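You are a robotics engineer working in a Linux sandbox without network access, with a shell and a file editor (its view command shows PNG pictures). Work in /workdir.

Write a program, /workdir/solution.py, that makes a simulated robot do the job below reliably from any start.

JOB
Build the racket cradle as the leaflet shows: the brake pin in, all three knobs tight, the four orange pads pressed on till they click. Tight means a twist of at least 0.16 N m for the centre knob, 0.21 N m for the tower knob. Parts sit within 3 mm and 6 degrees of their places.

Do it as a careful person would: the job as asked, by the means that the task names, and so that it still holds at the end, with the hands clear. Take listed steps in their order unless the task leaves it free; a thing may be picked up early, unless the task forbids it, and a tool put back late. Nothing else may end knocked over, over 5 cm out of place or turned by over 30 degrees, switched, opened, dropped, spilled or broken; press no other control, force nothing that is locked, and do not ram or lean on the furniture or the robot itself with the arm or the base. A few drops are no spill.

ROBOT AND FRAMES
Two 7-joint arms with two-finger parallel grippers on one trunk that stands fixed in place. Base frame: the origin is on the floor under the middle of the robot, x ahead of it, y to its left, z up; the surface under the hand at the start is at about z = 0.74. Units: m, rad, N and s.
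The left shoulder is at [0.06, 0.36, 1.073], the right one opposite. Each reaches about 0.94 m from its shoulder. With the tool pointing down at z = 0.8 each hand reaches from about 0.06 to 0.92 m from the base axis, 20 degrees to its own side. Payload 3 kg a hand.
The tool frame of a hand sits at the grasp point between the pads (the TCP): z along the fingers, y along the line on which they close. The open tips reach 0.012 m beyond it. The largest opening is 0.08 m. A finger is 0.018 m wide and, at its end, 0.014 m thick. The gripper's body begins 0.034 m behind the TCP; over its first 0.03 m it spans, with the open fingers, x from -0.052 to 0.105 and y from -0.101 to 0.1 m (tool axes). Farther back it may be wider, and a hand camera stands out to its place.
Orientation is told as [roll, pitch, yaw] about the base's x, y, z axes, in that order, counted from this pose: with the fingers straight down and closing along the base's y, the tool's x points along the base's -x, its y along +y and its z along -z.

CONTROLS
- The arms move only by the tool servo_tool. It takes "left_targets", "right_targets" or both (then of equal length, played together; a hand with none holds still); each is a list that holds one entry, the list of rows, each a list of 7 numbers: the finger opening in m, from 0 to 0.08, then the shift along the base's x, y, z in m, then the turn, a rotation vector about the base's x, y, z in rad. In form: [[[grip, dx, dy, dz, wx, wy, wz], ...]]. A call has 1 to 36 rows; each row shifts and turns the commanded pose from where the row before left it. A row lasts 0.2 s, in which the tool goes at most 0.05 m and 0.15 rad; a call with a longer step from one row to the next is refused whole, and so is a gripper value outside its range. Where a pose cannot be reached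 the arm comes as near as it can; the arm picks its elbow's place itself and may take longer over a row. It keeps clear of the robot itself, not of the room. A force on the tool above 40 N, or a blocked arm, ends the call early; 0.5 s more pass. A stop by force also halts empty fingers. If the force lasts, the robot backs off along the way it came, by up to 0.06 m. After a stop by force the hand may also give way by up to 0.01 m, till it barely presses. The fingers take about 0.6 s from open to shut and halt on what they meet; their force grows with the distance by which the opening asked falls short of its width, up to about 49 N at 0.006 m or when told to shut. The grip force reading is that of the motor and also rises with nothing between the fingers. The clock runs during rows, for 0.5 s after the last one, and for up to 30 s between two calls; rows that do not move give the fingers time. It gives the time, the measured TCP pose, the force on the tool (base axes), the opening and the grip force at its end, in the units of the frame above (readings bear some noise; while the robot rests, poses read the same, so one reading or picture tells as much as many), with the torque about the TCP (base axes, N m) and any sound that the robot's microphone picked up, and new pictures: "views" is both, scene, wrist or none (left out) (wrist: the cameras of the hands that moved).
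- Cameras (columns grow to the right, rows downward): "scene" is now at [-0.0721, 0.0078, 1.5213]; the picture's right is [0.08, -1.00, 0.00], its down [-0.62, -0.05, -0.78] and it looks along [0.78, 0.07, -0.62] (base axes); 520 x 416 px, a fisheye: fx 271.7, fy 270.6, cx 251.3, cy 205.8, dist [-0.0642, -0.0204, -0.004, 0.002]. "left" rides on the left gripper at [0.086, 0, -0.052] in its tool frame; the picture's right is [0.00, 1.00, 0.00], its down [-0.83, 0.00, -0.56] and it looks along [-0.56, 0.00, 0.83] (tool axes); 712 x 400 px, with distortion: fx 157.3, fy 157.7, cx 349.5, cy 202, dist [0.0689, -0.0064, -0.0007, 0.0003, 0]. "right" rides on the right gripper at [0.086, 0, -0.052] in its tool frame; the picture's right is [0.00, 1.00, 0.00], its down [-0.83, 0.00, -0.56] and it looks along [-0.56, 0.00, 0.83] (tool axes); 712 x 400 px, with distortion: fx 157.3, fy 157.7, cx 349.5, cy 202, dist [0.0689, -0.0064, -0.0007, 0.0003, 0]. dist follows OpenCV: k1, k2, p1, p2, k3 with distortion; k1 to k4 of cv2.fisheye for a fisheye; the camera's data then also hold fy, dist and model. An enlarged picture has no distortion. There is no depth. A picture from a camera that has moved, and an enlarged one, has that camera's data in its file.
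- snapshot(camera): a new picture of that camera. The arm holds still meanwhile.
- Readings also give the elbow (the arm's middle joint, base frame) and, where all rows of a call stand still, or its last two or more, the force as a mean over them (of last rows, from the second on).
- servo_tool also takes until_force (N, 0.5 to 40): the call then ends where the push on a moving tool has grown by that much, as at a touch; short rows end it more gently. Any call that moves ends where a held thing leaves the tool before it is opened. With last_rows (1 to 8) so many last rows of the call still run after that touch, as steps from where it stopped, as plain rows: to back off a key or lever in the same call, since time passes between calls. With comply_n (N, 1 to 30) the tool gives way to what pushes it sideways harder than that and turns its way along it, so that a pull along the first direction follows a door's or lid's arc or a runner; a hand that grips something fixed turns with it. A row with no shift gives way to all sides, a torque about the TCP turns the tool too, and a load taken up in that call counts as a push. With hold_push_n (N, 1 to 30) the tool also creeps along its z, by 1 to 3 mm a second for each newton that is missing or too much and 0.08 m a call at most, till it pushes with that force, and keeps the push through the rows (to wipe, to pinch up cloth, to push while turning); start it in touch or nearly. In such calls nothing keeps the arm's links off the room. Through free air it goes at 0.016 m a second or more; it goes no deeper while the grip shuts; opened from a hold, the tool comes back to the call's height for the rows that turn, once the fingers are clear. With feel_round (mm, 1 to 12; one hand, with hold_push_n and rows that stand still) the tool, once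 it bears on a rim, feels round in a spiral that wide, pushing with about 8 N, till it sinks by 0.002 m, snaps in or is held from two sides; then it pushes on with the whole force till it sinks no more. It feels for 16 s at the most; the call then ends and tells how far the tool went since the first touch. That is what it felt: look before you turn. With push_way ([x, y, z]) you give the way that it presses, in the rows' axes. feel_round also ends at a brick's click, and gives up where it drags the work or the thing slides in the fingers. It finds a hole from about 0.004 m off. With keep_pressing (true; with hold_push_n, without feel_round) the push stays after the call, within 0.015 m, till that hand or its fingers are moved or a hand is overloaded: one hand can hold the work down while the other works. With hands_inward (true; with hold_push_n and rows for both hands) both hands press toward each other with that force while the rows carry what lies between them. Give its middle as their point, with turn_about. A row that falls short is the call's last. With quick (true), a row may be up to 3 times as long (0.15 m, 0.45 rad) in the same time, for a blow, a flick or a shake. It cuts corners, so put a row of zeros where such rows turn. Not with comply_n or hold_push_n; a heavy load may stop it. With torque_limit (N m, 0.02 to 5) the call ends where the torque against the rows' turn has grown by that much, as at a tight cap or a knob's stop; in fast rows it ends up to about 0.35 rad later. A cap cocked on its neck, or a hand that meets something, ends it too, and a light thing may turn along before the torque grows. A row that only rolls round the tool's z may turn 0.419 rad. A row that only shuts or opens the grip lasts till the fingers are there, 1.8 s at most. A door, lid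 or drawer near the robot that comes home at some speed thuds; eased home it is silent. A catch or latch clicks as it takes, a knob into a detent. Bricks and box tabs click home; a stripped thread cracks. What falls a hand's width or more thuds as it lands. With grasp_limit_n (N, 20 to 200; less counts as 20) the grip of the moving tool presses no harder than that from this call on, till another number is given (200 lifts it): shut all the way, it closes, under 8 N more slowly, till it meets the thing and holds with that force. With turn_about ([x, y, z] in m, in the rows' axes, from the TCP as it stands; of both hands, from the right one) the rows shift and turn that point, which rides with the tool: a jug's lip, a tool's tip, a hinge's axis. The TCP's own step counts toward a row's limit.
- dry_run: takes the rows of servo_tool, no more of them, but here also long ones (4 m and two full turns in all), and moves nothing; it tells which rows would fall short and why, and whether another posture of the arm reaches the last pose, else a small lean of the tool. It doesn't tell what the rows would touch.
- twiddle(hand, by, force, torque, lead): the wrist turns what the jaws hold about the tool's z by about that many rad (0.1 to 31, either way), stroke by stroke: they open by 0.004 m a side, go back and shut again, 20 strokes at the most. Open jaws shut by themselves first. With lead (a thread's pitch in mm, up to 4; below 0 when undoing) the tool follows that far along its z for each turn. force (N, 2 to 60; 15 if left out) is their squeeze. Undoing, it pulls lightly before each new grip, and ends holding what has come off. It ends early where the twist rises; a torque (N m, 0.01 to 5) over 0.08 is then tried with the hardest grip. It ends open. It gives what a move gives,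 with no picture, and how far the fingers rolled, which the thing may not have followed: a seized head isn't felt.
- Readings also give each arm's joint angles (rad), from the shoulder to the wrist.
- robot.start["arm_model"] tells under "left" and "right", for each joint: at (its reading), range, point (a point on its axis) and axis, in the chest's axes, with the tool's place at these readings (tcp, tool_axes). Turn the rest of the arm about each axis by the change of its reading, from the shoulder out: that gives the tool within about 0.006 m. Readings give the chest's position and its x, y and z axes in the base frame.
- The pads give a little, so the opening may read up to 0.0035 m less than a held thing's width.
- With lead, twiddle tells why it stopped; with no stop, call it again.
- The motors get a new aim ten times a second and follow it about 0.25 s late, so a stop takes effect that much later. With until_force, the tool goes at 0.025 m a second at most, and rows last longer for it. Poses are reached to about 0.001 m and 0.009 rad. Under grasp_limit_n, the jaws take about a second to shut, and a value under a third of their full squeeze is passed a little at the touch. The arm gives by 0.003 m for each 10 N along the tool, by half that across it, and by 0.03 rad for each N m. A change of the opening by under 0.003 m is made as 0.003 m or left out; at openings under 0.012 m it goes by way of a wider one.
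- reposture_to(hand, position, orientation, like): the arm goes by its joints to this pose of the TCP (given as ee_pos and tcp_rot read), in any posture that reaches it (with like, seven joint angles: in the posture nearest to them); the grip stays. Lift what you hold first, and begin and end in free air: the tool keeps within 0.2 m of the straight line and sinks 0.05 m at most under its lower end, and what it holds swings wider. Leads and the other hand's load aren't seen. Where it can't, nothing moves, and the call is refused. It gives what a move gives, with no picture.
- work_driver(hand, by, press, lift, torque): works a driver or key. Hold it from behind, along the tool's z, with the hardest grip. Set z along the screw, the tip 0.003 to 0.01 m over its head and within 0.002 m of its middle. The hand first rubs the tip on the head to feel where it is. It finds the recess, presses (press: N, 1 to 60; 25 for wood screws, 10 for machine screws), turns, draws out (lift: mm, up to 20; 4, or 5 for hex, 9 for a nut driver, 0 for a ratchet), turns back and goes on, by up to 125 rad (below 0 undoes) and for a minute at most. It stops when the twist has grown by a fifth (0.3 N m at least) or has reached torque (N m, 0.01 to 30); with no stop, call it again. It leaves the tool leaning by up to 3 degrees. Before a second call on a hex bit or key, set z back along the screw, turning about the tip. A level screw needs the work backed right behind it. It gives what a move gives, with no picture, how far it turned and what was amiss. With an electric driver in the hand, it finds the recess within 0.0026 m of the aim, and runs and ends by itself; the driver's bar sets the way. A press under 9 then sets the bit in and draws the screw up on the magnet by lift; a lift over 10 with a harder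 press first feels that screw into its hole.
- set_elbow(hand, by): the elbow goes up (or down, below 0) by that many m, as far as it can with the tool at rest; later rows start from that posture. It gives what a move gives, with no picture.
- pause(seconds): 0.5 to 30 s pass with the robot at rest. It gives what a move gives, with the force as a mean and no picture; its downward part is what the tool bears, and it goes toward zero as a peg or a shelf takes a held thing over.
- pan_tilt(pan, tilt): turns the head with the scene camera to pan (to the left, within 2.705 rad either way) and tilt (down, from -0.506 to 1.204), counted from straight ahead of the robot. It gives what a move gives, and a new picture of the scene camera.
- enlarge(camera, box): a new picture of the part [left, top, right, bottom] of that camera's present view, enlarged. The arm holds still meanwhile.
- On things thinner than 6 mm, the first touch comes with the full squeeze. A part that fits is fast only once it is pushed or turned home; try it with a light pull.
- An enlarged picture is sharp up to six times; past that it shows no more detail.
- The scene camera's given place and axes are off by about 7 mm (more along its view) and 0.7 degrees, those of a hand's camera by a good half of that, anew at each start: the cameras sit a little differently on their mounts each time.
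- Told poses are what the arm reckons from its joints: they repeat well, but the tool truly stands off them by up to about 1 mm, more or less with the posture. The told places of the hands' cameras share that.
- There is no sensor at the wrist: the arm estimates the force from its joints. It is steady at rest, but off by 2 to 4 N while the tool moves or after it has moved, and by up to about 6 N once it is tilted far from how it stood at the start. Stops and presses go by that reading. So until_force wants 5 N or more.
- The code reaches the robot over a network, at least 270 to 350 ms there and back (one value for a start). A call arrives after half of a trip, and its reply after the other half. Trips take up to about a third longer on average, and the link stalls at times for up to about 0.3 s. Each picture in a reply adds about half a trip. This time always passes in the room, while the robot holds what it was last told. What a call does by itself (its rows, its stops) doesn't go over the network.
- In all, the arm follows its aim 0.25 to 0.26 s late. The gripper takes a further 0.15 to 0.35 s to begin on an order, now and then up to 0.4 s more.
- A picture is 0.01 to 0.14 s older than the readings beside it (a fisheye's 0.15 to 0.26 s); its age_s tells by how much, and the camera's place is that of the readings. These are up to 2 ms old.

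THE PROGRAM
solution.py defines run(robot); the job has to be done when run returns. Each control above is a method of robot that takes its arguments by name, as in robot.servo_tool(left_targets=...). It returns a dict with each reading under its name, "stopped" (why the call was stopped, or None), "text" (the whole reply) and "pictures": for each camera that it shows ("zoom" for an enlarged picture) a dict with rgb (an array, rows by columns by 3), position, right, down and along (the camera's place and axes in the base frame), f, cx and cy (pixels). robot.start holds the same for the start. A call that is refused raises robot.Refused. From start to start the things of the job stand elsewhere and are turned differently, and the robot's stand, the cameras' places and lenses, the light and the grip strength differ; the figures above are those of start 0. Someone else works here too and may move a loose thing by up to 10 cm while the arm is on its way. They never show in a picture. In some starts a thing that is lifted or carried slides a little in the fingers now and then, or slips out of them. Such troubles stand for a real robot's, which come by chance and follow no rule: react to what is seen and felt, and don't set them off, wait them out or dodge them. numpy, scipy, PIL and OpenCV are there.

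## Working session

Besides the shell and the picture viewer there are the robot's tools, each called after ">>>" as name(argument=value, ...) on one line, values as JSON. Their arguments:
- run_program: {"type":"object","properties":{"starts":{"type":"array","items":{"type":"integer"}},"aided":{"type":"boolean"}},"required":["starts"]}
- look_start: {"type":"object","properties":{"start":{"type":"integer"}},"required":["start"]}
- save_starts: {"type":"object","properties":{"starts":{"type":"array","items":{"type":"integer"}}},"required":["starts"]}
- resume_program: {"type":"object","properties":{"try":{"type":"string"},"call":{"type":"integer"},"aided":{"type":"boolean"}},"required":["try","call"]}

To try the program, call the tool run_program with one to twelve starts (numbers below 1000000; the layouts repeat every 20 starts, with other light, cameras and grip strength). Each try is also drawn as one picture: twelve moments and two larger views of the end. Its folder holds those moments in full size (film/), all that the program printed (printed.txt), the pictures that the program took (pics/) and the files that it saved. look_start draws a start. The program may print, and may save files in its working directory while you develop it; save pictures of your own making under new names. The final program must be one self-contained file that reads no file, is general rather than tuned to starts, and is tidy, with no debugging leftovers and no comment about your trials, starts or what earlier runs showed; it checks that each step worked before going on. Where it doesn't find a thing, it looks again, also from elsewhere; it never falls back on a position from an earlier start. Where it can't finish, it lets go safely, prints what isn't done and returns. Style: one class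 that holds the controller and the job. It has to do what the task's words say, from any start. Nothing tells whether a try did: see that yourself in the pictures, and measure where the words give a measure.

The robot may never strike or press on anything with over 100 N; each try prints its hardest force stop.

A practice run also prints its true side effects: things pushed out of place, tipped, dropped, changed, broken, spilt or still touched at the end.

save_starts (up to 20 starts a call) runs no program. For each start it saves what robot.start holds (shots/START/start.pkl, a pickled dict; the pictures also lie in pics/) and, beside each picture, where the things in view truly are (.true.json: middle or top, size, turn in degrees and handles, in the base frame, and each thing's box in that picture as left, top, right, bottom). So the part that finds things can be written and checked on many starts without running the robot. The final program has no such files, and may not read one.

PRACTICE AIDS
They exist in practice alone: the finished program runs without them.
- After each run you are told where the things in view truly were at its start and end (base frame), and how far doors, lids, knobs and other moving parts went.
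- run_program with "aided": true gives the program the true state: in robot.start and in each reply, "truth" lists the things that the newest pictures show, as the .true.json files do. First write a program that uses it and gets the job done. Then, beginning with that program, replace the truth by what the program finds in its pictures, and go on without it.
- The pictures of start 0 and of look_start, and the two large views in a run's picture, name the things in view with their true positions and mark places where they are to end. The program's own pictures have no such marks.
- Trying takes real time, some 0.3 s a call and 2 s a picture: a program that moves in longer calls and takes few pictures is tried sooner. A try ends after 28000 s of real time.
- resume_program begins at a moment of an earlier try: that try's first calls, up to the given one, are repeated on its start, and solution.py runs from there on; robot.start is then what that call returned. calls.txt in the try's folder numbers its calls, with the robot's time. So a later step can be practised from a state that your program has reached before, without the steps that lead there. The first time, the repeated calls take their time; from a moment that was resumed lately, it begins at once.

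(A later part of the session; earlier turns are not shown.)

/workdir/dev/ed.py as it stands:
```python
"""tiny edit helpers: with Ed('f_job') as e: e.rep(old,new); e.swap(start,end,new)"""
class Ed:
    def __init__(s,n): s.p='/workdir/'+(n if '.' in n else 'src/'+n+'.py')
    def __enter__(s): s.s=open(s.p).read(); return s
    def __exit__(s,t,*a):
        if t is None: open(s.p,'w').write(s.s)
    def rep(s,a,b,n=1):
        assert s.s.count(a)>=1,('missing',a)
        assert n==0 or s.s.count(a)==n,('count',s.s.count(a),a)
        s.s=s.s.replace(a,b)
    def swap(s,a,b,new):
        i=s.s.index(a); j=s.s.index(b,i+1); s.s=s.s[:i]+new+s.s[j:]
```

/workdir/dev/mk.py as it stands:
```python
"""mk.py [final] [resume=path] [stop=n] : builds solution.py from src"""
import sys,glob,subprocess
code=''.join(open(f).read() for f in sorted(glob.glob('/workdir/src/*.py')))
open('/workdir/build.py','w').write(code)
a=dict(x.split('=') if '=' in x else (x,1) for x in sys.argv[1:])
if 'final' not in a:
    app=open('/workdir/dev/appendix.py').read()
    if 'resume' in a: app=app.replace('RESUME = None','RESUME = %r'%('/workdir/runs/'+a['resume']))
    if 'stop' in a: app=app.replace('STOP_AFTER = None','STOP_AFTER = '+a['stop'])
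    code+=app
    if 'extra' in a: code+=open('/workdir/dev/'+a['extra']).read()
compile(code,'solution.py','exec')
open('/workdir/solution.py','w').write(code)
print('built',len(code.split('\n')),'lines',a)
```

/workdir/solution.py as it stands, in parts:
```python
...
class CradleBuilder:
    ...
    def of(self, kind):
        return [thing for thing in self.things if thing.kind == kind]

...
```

```bash
cd /workdir && sed -n 900,1240p src/f_job.py
```

```text
        pose = next((pose for _, pose in sorted(options, key=lambda option: option[0])
                     if self.reaches(hand, pose, ground)), hover)
        for _ in range(2):
            try:
                self.travel(hand, pose)
            except RuntimeError:
                hand.barred += [hover] if hand.held else []
                raise
            before, view = carrier.pose, self.picture(hand, point - 15 * UP, 110 if carrier is self.base else 60)
            if self.track(view, carrier) or len(visible_edges(view, carrier, self.things)) < 20:
                return
            self.find_cradle()
            change = carrier.pose @ inverse(before)
            pose, point = change @ pose, apply(change, point)

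    def height_over(self, part):
        """Looks at a part on its rod and tells how far it stands above its seat; None if it isn't there.

        A part that seems to stand high is also seen from the other side.
        """
        hand, seat, heights = self.busy or self.hand_near(centre(part)), part.carrier.pose @ part.seat, []
        others, entry, middle = self.without(part), FITS[part.kind].entry, apply(seat, part.shape.middle)
        outward = unit((seat[:3, 3] - centre(self.base) - (1, 0, 0)) * (1, 1, 0))
        tips, tilt = ((0, -0.05, -0.1), 0.04) if part.kind in TIPPING else ((0,), 0.02)
        for side in (cross(UP, outward), -cross(UP, outward), outward):
            view = self.look(hand, middle, 130 * UP + 85 * side, max(part.shape.radius + 25, 60))
            self.track(view, part.carrier)
            seat = part.carrier.pose @ part.seat
            middle = apply(seat, part.shape.middle)
            foot = middle * (1, 1, 0) + seat[2, 3] * UP
            trials = [copied(part, pose=shifted(turned(seat, tip * seat[:3, 1], foot), up * UP))
                      for tip in tips for up in np.arange(0, entry + 4, 2.0)]
            trials.sort(key=lambda trial: -edge_support(view, trial, others, 2.0)[0])
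            for trial in trials[:3]:
                refine([view], trial, [0.8, 0.8, 3, tilt, tilt, 0.3 if is_round(part.kind) else 0.06],
                       reaches_for(view, trial, 2.5), others)
            best = max(trials[:3], key=lambda trial: rate([view], trial, others))
            if best.score > SURE and norm((best.pose - seat)[:2, 3]) < 3:
                heights.append(centre(best)[2] - middle[2])
                part.pose = shifted(best.pose, (max(0, np.mean(heights)) - heights[-1]) * UP)
                if len(heights) == 2 or heights[0] < FITS[part.kind].short + 2:
                    break
        return np.mean(heights) if heights else None

    def from_above(self, point, opening, sweep=(0,), line=np.zeros(3), tilts=(0,)):
        """A hand and a pose at a point in which it has room, also when turned by the angles of the sweep.

        The fingers close along the line, if one is given and room allows.
        """
        ground, roomy, outer, options = self.ground(2), self.ground(6), hand_points(opening), []
        for hand, yaw, tilt in itertools.product(self.hands, ALL_ROUND, tilts):
            tools = np.array([frame(point, tool_axes(yaw + angle, tilt)) for angle in sweep])
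            points = np.vstack([apply(tool, outer) for tool in tools])
            rise = max(0, overlap(ground, points) + 1)
            cost = rise + max(0, overlap(roomy, points)) / 20 + self.effort(hand, tools).max() + 6 * abs(tilt)
            options.append((cost + 2 * abs(tools[0, :3, 0] @ line) + (hand is not self.busy), rise, hand, tools))
        for cost, rise, hand, tools in sorted(options, key=lambda option: option[0]):
            if cost < 20 and all(self.reaches(hand, tool, ground) for tool in tools):
                return hand, shifted(tools[0], rise * UP)
        raise RuntimeError('no hand has room there')

    def press(self, top, opening, force):
        """Presses on the top of a part with the fingertips; a far-stretched arm gives a long way before it bears."""
        hand, tool = self.from_above(top + 14 * UP, opening, tilts=(0, 0.25, -0.25, 0.5, -0.5))
        hand.opening = opening
        self.travel(hand, shifted(tool, (35 if opening else 12) * UP))
        self.feel_down(hand, shifted(tool, UP), step=4)
        self.feel_down(hand, shifted(tool, -36 * UP), force=force, step=1.1)
        self.lift(hand, 40)

    def straddle(self, hand, tool, opening):
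        """Lowers the open fingers round a knob or a post; tells whether they got down to the pose."""
        hand.opening = opening
        self.travel(hand, shifted(tool, 25 * UP))
        return all(self.feel_down(hand, shifted(tool, up * UP), step=step) < 4 for up, step in ((10, 4), (0, 2.5)))

    def tighten(self, knob, height):
        """Runs a knob down its thread in strokes that keep clear of its neighbours; tells whether it got tight.

        Where the cradle gives way, the hand circles round the knob in a stroke; the next begins at the circle's middle.
        """
        opening, point = 2 * knob.shape.corners[:, 0].max() + 15, apply(knob.pose, (0, 0, 16)) - height * UP
        across = knob.carrier.pose[:3, 1] * (knob.carrier is not self.base)
        hand, tool = self.from_above(point, opening, np.linspace(0, -STROKE, 5), across)
        if not self.straddle(hand, shifted(tool, height * UP), opening):
            self.lift(hand, 25)
            return False
        chord = (np.eye(3) - rot(0, 0, -STROKE))[:2, :2]
        for count in range(1, 36):
            start = self.tool(hand)
            text = self.call('twiddle', hand=hand.name, by=STROKE, force=25, torque=TIGHT, lead=PITCH)['text']
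            hand.opening = max(opening, self.width(hand))
            if 'torque asked for' in text or 'hold nothing' in text:
                break
            miss = np.r_[np.linalg.solve(chord, (self.tool(hand) - start)[:2, 3]) + (start - tool)[:2, 3], 0]
            tool = shifted(tool, unit(miss) * np.clip(norm(miss) - 1.2, 0, 5))
            goal = shifted(tool, max(0, height - count * PITCH * STROKE / (2 * np.pi)) * UP)
            if self.play(hand, poses_between(self.tool(hand), goal), until_force=9)['stopped']:
                break
        self.jaws(hand, opening)
        self.lift(hand, 25)
        return 'torque asked for' in text

    def slacken(self, knob):
        """Turns a tower knob back until the parts under it can be moved."""
        point = apply(knob.carrier.pose @ knob.seat, 16 * Z)
        hand, tool = self.from_above(point, 47, np.linspace(0, SLACK, 4), knob.carrier.pose[:3, 1])
        if self.straddle(hand, tool, 47):
            self.call('twiddle', hand=hand.name, by=-SLACK, force=40, torque=2 * TIGHT, lead=-PITCH)
            self.jaws(hand, 47)
        self.lift(hand, 25)

    def nudge(self, thing, handles, opening, angle):
        """Takes the bar or an arm by the handiest of some points on its knobs or posts, and gently turns it."""
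        pivot, handle = thing.pose[:3, 3], min(handles, key=lambda point: norm(point[:2] - (480, 0)))
        hand, tool = self.from_above(handle, opening, line=unit(cross(UP, handle - pivot)))
        if self.straddle(hand, tool, opening):
            self.jaws(hand, 0, grasp_limit_n=20)
            goal = turned(self.tool(hand), angle * UP, pivot)
            self.play(hand, poses_between(self.tool(hand), goal, 1.5), until_force=15)
            self.jaws(hand, opening, grasp_limit_n=200)
        self.lift(hand, 25)

    # The job

    def fetch(self, kind, carrier, seat):
        """Gets a part of the kind into a hand, held so that it can go to its seat."""
        slack, short = FITS[kind].slack, FITS[kind].short
        for _ in range(10):
            seats = shifted(carrier.pose @ seat, short * UP) @ likenesses(kind)
            self.search(kind)
            parts = self.sure(kind)
            parts = [part for part in parts if norm(centre(part) - seats[0, :3, 3]) < part.shape.radius + 25] or parts
            plans = [self.plan(part, seats, slack) for part in parts]
            index = min(range(len(parts)), key=lambda i: plans[i].cost if plans[i] else BLOCKED + lean(parts[i].pose))
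            hand = plans[index].hand if plans[index] else self.hand_near(centre(parts[index]))
            part = self.inspect(hand, parts[index])
            if plan := part and self.plan(part, seats, slack):
                self.take(part, plan)
                return plan
            if part:
                self.rearrange(part, seats)
        raise RuntimeError(f'the {kind} could not be brought to hand')

    def rearrange(self, part, seats):
        """Brings a part that can't go straight to its seat to a better place, or puts a neighbour out of its way."""
        def onward(there):
            cost = 2 * self.cost_of(there, seats, self.without(part))
            return min(cost, 12) if lean(there.pose) < lean(part.pose) - 0.8 else cost

        if plan := self.stopover(part, onward):
            self.put_down(part, plan)
        elif plan := part.kind == 'bar' and self.haul(part, seats):
            self.drag(part, plan)
        elif not (any(self.put_aside(thing, centre(part)) for thing in (*self.hindrances(part), part))
                  or self.coax(part)):
            raise RuntimeError(f'no way is found to take the {part.kind}')

    def put_aside(self, part, shunned):
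        """Moves a loose part away from a point, to where it can be taken later; tells whether there was a way to."""
        plan = self.stopover(part, self.access, shunned)
        if plan:
            part = self.inspect(plan.hand, part)
            plan = part and self.stopover(part, self.access, shunned)
        if plan:
            self.put_down(part, plan)
        return bool(plan)

    def clear_site(self):
        """Moves those loose parts aside that the bar would come down on, or that the growing cradle would shut in."""
        bar = next(thing for thing in self.foreseen(len(STEPS)) if thing.kind == 'bar')
        for part in self.loose():
            far = norm(centre(part) - centre(self.base)) > 320 + part.shape.radius
            if part.kind == 'bar' or part.score < SURE or far:
                continue
            struck = not bar.carrier and overlap(widened(height_map([part]), 12), apply(bar.pose, bar.shape.skin)) > -4
            later = self.access(part)
            if struck or later > 2.5 and later > 1 + self.cost_of(part, part.pose[None], self.without(*self.loose())):
                self.put_aside(part, centre(self.base))

    def place_base(self):
        """Slides the base, if need be, to where all of the cradle will be within reach."""
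        for _ in range(3):
            self.find_cradle()
            plan = self.base_shift()
            if not plan:
                return
            self.attempt(self.drag, self.base, plan)

    def mount(self, kind, carrier, upright):
        """Puts a part on its seat, which is given in its carrier's frame, unless one is there; then secures it."""
        self.find_cradle()
        part = next((thing for thing in self.without(*self.cradle) if thing.carrier), None)
        if not part:
            self.clear_site()
            if kind == 'pin':
                self.turn_bar()
            plan, self.clicks = self.fetch(kind, carrier, upright), 0
            part = self.insert(plan.hand, carrier, inverse(carrier.pose) @ shifted(plan.seat, -FITS[kind].short * UP))
        self.secure(part, upright)
        if kind == 'tower knob':
            self.square_arm(part, upright)
        self.cradle.append(part)

    def secure(self, part, upright):
        """Checks that a part sits on its seat, and presses or screws it home as its kind needs."""
        kind, tight = part.kind, False
        for attempt in range(6):
            height = self.height_over(part)
            if height is None:
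                self.find_cradle()
                height = self.height_over(part)
            if height is None:
                part.carrier = None
                self.forget(part)
                raise RuntimeError(f'the {kind} is not on its seat')
            fast = tight if kind in KNOBS else self.clicks > 0 or kind != 'pad'
            if fast and height < (3 if kind in TIPPING else 2.2 + 0.4 * attempt):
                return
            if height > FITS[kind].entry - 3 or attempt == 5:
                break
            if kind in KNOBS:
                tight = self.tighten(part, max(height, 0))
                self.flatten(part)
                self.find_cradle()
            else:
                point, opening = PRESSES[kind]
                top = apply(part.carrier.pose @ upright, point) + height * UP
                self.press(top, opening, min(39, 27 + 6 * attempt if kind == 'pad' else 12 + 5 * attempt))
        if height < 4.5:
            self.doubts.append(f'{kind} (it is on, but was not felt or heard to go home)')
            return
        part.carrier, part.score = None, 1.0
        raise RuntimeError(f'the {kind} is stuck above its seat')

    def turn_bar(self):
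        """Turns the bar on its spindle, if need be, until its hole stands over the socket for the pin."""
        bar, = self.of('bar')
        for _ in range(3):
            place = turned(bar.pose, -self.askew(bar) * UP, centre(bar))
            plan = abs(self.askew(bar)) > 0.025 and self.plan(bar, place[None], 1)
            if not plan:
                return
            self.drag(bar, plan)
            self.find_cradle()

    def square_arm(self, knob, upright):
        """Turns an arm back in line with the bar, with its knob slackened, where it has crept round on its rods."""
        arm, shortfall = min(self.of('arm'), key=lambda part: norm((part.pose - knob.pose)[:2, 3])), 0
        for count in range(3):
            angle = self.askew(arm.carrier) - self.askew(arm)
            if not 0.012 < abs(angle) < 0.1:
                return
            shortfall += angle if count else 0
            with contextlib.suppress(RuntimeError):
                self.slacken(knob)
                self.find_cradle()
                posts = [apply(arm.pose, (-66.4, y, 30)) for y in (-88.5, 88.5)]
                self.nudge(arm, posts, 28, self.askew(arm.carrier) - self.askew(arm) + shortfall)
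            self.secure(knob, upright)

    def square_bar(self):
        """Turns the bar back in line with the base, by a tower knob, where it has crept round in the pin's play."""
        bar, shortfall = *self.of('bar'), 0
        for count in range(4):
            self.find_cradle()
            angle = -self.askew(bar)
            if not 0.007 < abs(angle) < 0.1:
                return
            shortfall += angle if count else 0.002 * np.sign(angle)
            self.nudge(bar, [apply(knob.pose, 18 * Z) for knob in self.of('tower knob')], 47, angle + shortfall)

    def flatten(self, knob):
        """Notes that what lies under a tightened knob lies flat."""
        for thing in self.things:
            if thing.kind in TIPPING and thing.carrier and norm((thing.pose - knob.pose)[:2, 3]) < 10:
                thing.pose = thing.carrier.pose @ thing.seat

    def recover(self):
        """Puts what a hand still holds back where it was taken, or else on a free spot."""
        for hand in self.hands:
            part = hand.held
            if not part:
                continue
            ground = self.ground(2)
            places = [hand.source] + [place for pose in (hand.source, self.tool(hand) @ hand.grasp)
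                                      for place in self.free_places(part, pose[:3, :3])]
            for place in places:
                tool = shifted(place @ inverse(hand.grasp), 6 * UP)
                if (hand.held and apply(place, part.shape.corners)[:, 2].min() < TABLE + 16
                        and overlap(ground, apply(tool, self.outline_points(hand))) < 0
                        and self.reaches(hand, tool, ground)):
                    try:
                        self.travel(hand, shifted(tool, 35 * UP))
                        self.set_down(hand, place)
                    except RuntimeError as setback:
                        print(f'{part.kind}: {setback}')
            if hand.held:
                self.feel_down(hand, frame(self.tool(hand)[:3, 3] * (1, 1, 0) + TABLE * UP, self.tool(hand)[:3, :3]))
                self.let_go(hand)

    def insist(self, action, *arguments):
        """Carries out an action; after a setback, empties the hands and begins it afresh."""
        self.left.barred, self.right.barred = [], []
        for _ in range(8):
            try:
                self.recover()
                return action(*arguments)
            except (RuntimeError, self.robot.Refused) as setback:
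                print(f'Setback: {setback}.')
        raise LookupError('there were too many setbacks')

    def attempt(self, action, *arguments):
        """Carries out an action; if it fails, says why."""
        try:
            action(*arguments)
        except Exception as trouble:
            print(f'Broke off: {trouble}.')

    def assemble(self):
        self.insist(self.survey)
        self.insist(self.place_base)
        for kind, carrier, seat in STEPS[len(self.cradle):]:
            self.insist(self.mount, kind, self.cradle[carrier], seat)
        self.square_bar()

    def build(self):
        self.attempt(self.assemble)
        if self.busy:
            self.attempt(self.insist, lambda: self.park(self.busy))
        undone = self.doubts + [kind for kind, _, _ in STEPS[max(1, len(self.cradle)):]]
        print(f'Not done: {", ".join(undone)}.' if undone else 'The cradle is built.')


def run(robot):
    CradleBuilder(robot).build()
```

```bash
cd /workdir && cp -r src src_v041 && cat /tmp/kn.py && python /tmp/kn.py 041 | head -120
```

```text
import pickle,glob,re,sys,numpy as np
for d in sorted(glob.glob('/workdir/runs/%s_start*'%sys.argv[1])):
    S=pickle.load(open(d+'/shots.pkl','rb')); L=open(d+'/log.txt').read().split('\n'); out=[]
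    def yaw(call,p,after):
        for e in (S if after else S[::-1]):
            if (e['call']>call)==after:
                k=[t for t in e['truth'] if t['name']=='tower knob' and np.hypot(*(np.array(t['centre'][:2])*1e3-p))<25]
                b=[t for t in e['truth'] if t['name']=='turntable bar']
                if k and b: return (k[0]['yaw']-b[0]['yaw'])%360
    pend=None
    for l in L:
        m=re.search(r"#(\d+) t\d+ twiddle . 0 \{'by': ([-\d.]+).*?\} \(([-\d.]+) ([-\d.]+).*?(fingers rolled: [-\d.]+)",l)
        if not m: continue
        c,p=int(m[1]),np.array([float(m[3]),float(m[4])])
        if float(m[2])<0: pend=yaw(c,p,False); out.append('| before %d slack %+d'%(pend,(yaw(c,p,True)-pend+180)%360-180))
        elif pend is not None:
            out.append(m[5].split()[-1])
            if 'torque asked' in l: out.append('after %+d'%((yaw(c,p,True)-pend+180)%360-180)); pend=None
    print(d[-3:],' '.join(out))
113 | before 306 slack +77 1.553 after -7
114 | before 291 slack +59 0.733 after +4 | before 193 slack +54 2.007 1.187 after -6
116 
119 
121 
t62 | before 114 slack +52 0.82 after +3 | before 263 slack +73 1.396 after -2
t67 | before 267 slack +76 1.396 after -6 | before 345 slack +75 2.007 0.017 after -6 | before 339 slack +51 0.541 after +9
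t73 | before 321 slack +64 2.007 0.384 after -12
t84 | before 266 slack +75 1.396 after -3 | before 263 slack +73 1.379 after +6
t86 | before 4 slack +68 1.396 after +0
t94 
t95 | before 342 slack +75 2.007 0.175 after -3
```

```bash
cd /workdir && cat /tmp/dev38.py; ls runs | tail -30; ls runs/038_start112 | head -20
```

```text
import numpy as np
# true end poses (mm, deg): base, ring, bar, pin, blocks x2, arms x2, supports x2, centre knob, tower knobs x2, listed pads x3
D={
112:"623 70 26|623 71|622 70 26|671 94|755 137 -154,489 4 -153|506 13 -154,738 128 26|748 132 26,498 9 -151|623 70|479 -1,766 142|668 192,746 34,499 107",
113:"707 61 -108|707 62|708 62 -108|691 9|753 204 -110,662 -79 -108|668 -62 -109,747 185 69|750 195 69,665 -72 -110|707 61|757 214,659 -91|817 121,763 -57,596 -1",
114:"613 222 -28|614 221|614 222 -29|662 196|745 150 -28,484 294 -28|728 159 -26,501 284 151|491 288 148,737 155 -32|613 222|755 145,474 298|575 343,657 95,488 190",
115:"524 220 -99|524 220|525 220 -99|516 166|548 367 -100,501 73 -98|504 92 -99,545 348 79|546 358 77,503 82 -103|524 220|499 62,550 378|625 297,423 140,596 113",
116:"646 141 -61|646 141|646 141 -61|673 93|575 272 -61,718 11 -62|709 27 -62,584 255 118|579 264 115,713 18 -63|646 141|570 282,723 1|615 17,678 265,523 183",
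117:"413 1 113|412 1|414 2 -67|392 52|355 138 -71,474 -135 -69|465 -118 -67,362 120 111|469 -126 -69,358 130 110|413 1|350 149,477 -145|370 -120,532 -51,457 119",
118:"568 168 19|568 169|568 168 18|620 187|709 215 -161,427 121 19|691 209 19,445 127 -162|436 123 -165,701 213 15|568 168|720 219,417 117|686 115,506 55,452 222",
119:"551 199 95|551 199|551 199 -85|545 253|537 348 -86,564 51 -86|539 328 94,563 70 -86|538 339 93,564 60 -88|551 199|536 358,565 40|453 288,649 111,629 299",
120:"436 152 160|436 152|435 152 -20|384 170|575 101 160,294 203 -20|313 196 160,557 108 -19|567 105 -21,304 200 162|436 152|285 206,586 98|552 202,376 267,495 36",
121:"577 127 130|577 128|577 128 -50|541 170|481 243 -51,671 13 130|659 28 -50,494 227 129|488 235 128,665 20 -48|577 127|475 251,679 5|584 255,447 145,705 111",
122:"550 130 169|550 130|549 130 169|496 140|696 102 169,403 159 -11|676 105 -10,423 156 169|412 157 166,686 104 -14|550 130|392 161,706 99|474 235,440 63,657 198",
123:"666 174 -93|666 174|666 174 -92|664 119|672 322 -93,660 25 83|661 45 -94,671 303 88|659 35 -92,671 314 84|666 174|673 334,659 14|758 264,751 74,582 272"}
names='base ring bar pin block arm support cknob tknob pad'.split()
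X={'ring':(0,0),'bar':(0,0),'pin':(55,0),'block':(149,0),'arm':(129,0),'support':(139.5,0),'cknob':(0,0),'tknob':(160,0),'pad':(93.6,88.5)}
R=lambda a:np.array([[np.cos(a),-np.sin(a)],[np.sin(a),np.cos(a)]])
for s,t in D.items():
    P={n:[np.array(x.split(),float) for x in g.split(',')] for n,g in zip(names,t.split('|'))}
    b=P['base'][0]; out=[]
    for n in names[1:]:
        d=max(np.linalg.norm(np.abs((p[:2]-b[:2])@R(np.radians(b[2])))-X[n]) for p in P[n])
        a=max([abs((p[2]-b[2]+90)%180-90) for p in P[n] if len(p)>2],default=None)
        out.append('%s %.1f%s'%(n,d,'' if a is None else '/%d°'%a))
    # pads against the arm that carries them
    w=0
    for p in P['pad']:
        w=max(w,min(np.linalg.norm(p-(a[:2]+R(np.radians(a[2]))@(-35.4,y))) for a in P['arm'] for y in(-88.5,88.5)))
    print(s,' '.join(out),'pad-on-arm %.1f'%w)
036_start109
036_start110
036_start111
037_start101
038_start112
038_start113
038_start114
038_start115
038_start116
038_start117
038_start118
038_start119
038_start120
038_start121
038_start122
038_start123
039_start85
040_start85
041_start113
041_start114
041_start116
041_start119
041_start121
041_start62
041_start67
041_start73
041_start84
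041_start86
041_start94
041_start95
calls.txt
film
film.png
pics
printed.txt
solution.py
```

```bash
cd /workdir && export OMP_NUM_THREADS=1 OPENBLAS_NUM_THREADS=1 && python - <<'E'
exec(open('/workdir/dev/ed.py').read())
with Ed('f_job') as e:
    e.rep("""        bar, shortfall = *self.of('bar'), 0
        for count in range(4):""","""        bar, shortfall = *self.of('bar'), 0
        for count in range(3):""")
E
python dev/mk.py final && python dev/lint.py | grep -v shadows; awk 'length>120' solution.py | head; wc solution.py; head -40 solution.py; tail -12 solution.py; grep -n "open(\|pickle\|truth\|import " solution.py; rm -rf src_v042; cp -r src src_v042; cp solution.py dev/final_v042.py
```

```text
built 2364 lines {'final': 1}
unused def run
unused def __init__
classes ['CradleBuilder']
  2363  15519 127471 solution.py
"""Builds the racket cradle with two arms, guided by the cameras on the hands.

Every part has a small solid model. A part is found by matching the model's outline and edges to a
picture, gripped where the hand has room both at the part and at its place, measured again in the
fingers, lowered under force control and checked in a last picture.

Lengths are in mm, angles in rad, and a pose is a 4 x 4 matrix in the robot's base frame.
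"""
import contextlib
import itertools
from types import SimpleNamespace as Record

import cv2
import numpy as np
from scipy.spatial.transform import Rotation

cv2.setNumThreads(1)

# ---------------------------------------------------------------------------------------- geometry

TABLE = 740.0
X, Y, Z = np.eye(3)
UP = Z
FINGERS_DOWN = np.diag([-1.0, 1.0, -1.0])
HALF_TURN = np.pi
QUARTER_TURN = np.pi / 2
ALL_ROUND = np.arange(24) * np.pi / 12


def norm(v):
    return np.linalg.norm(v, axis=-1)


def unit(v):
    return v / np.maximum(norm(v), 1e-9)[..., None]


def cross(a, b):
    return a[..., [1, 2, 0]] * b[..., [2, 0, 1]] - a[..., [2, 0, 1]] * b[..., [1, 2, 0]]

        self.square_bar()

    def build(self):
        self.attempt(self.assemble)
        if self.busy:
            self.attempt(self.insist, lambda: self.park(self.busy))
        undone = self.doubts + [kind for kind, _, _ in STEPS[max(1, len(self.cradle)):]]
        print(f'Not done: {", ".join(undone)}.' if undone else 'The cradle is built.')


def run(robot):
    CradleBuilder(robot).build()
9:import contextlib
10:import itertools
11:from types import SimpleNamespace as Record
13:import cv2
14:import numpy as np
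15:from scipy.spatial.transform import Rotation
```

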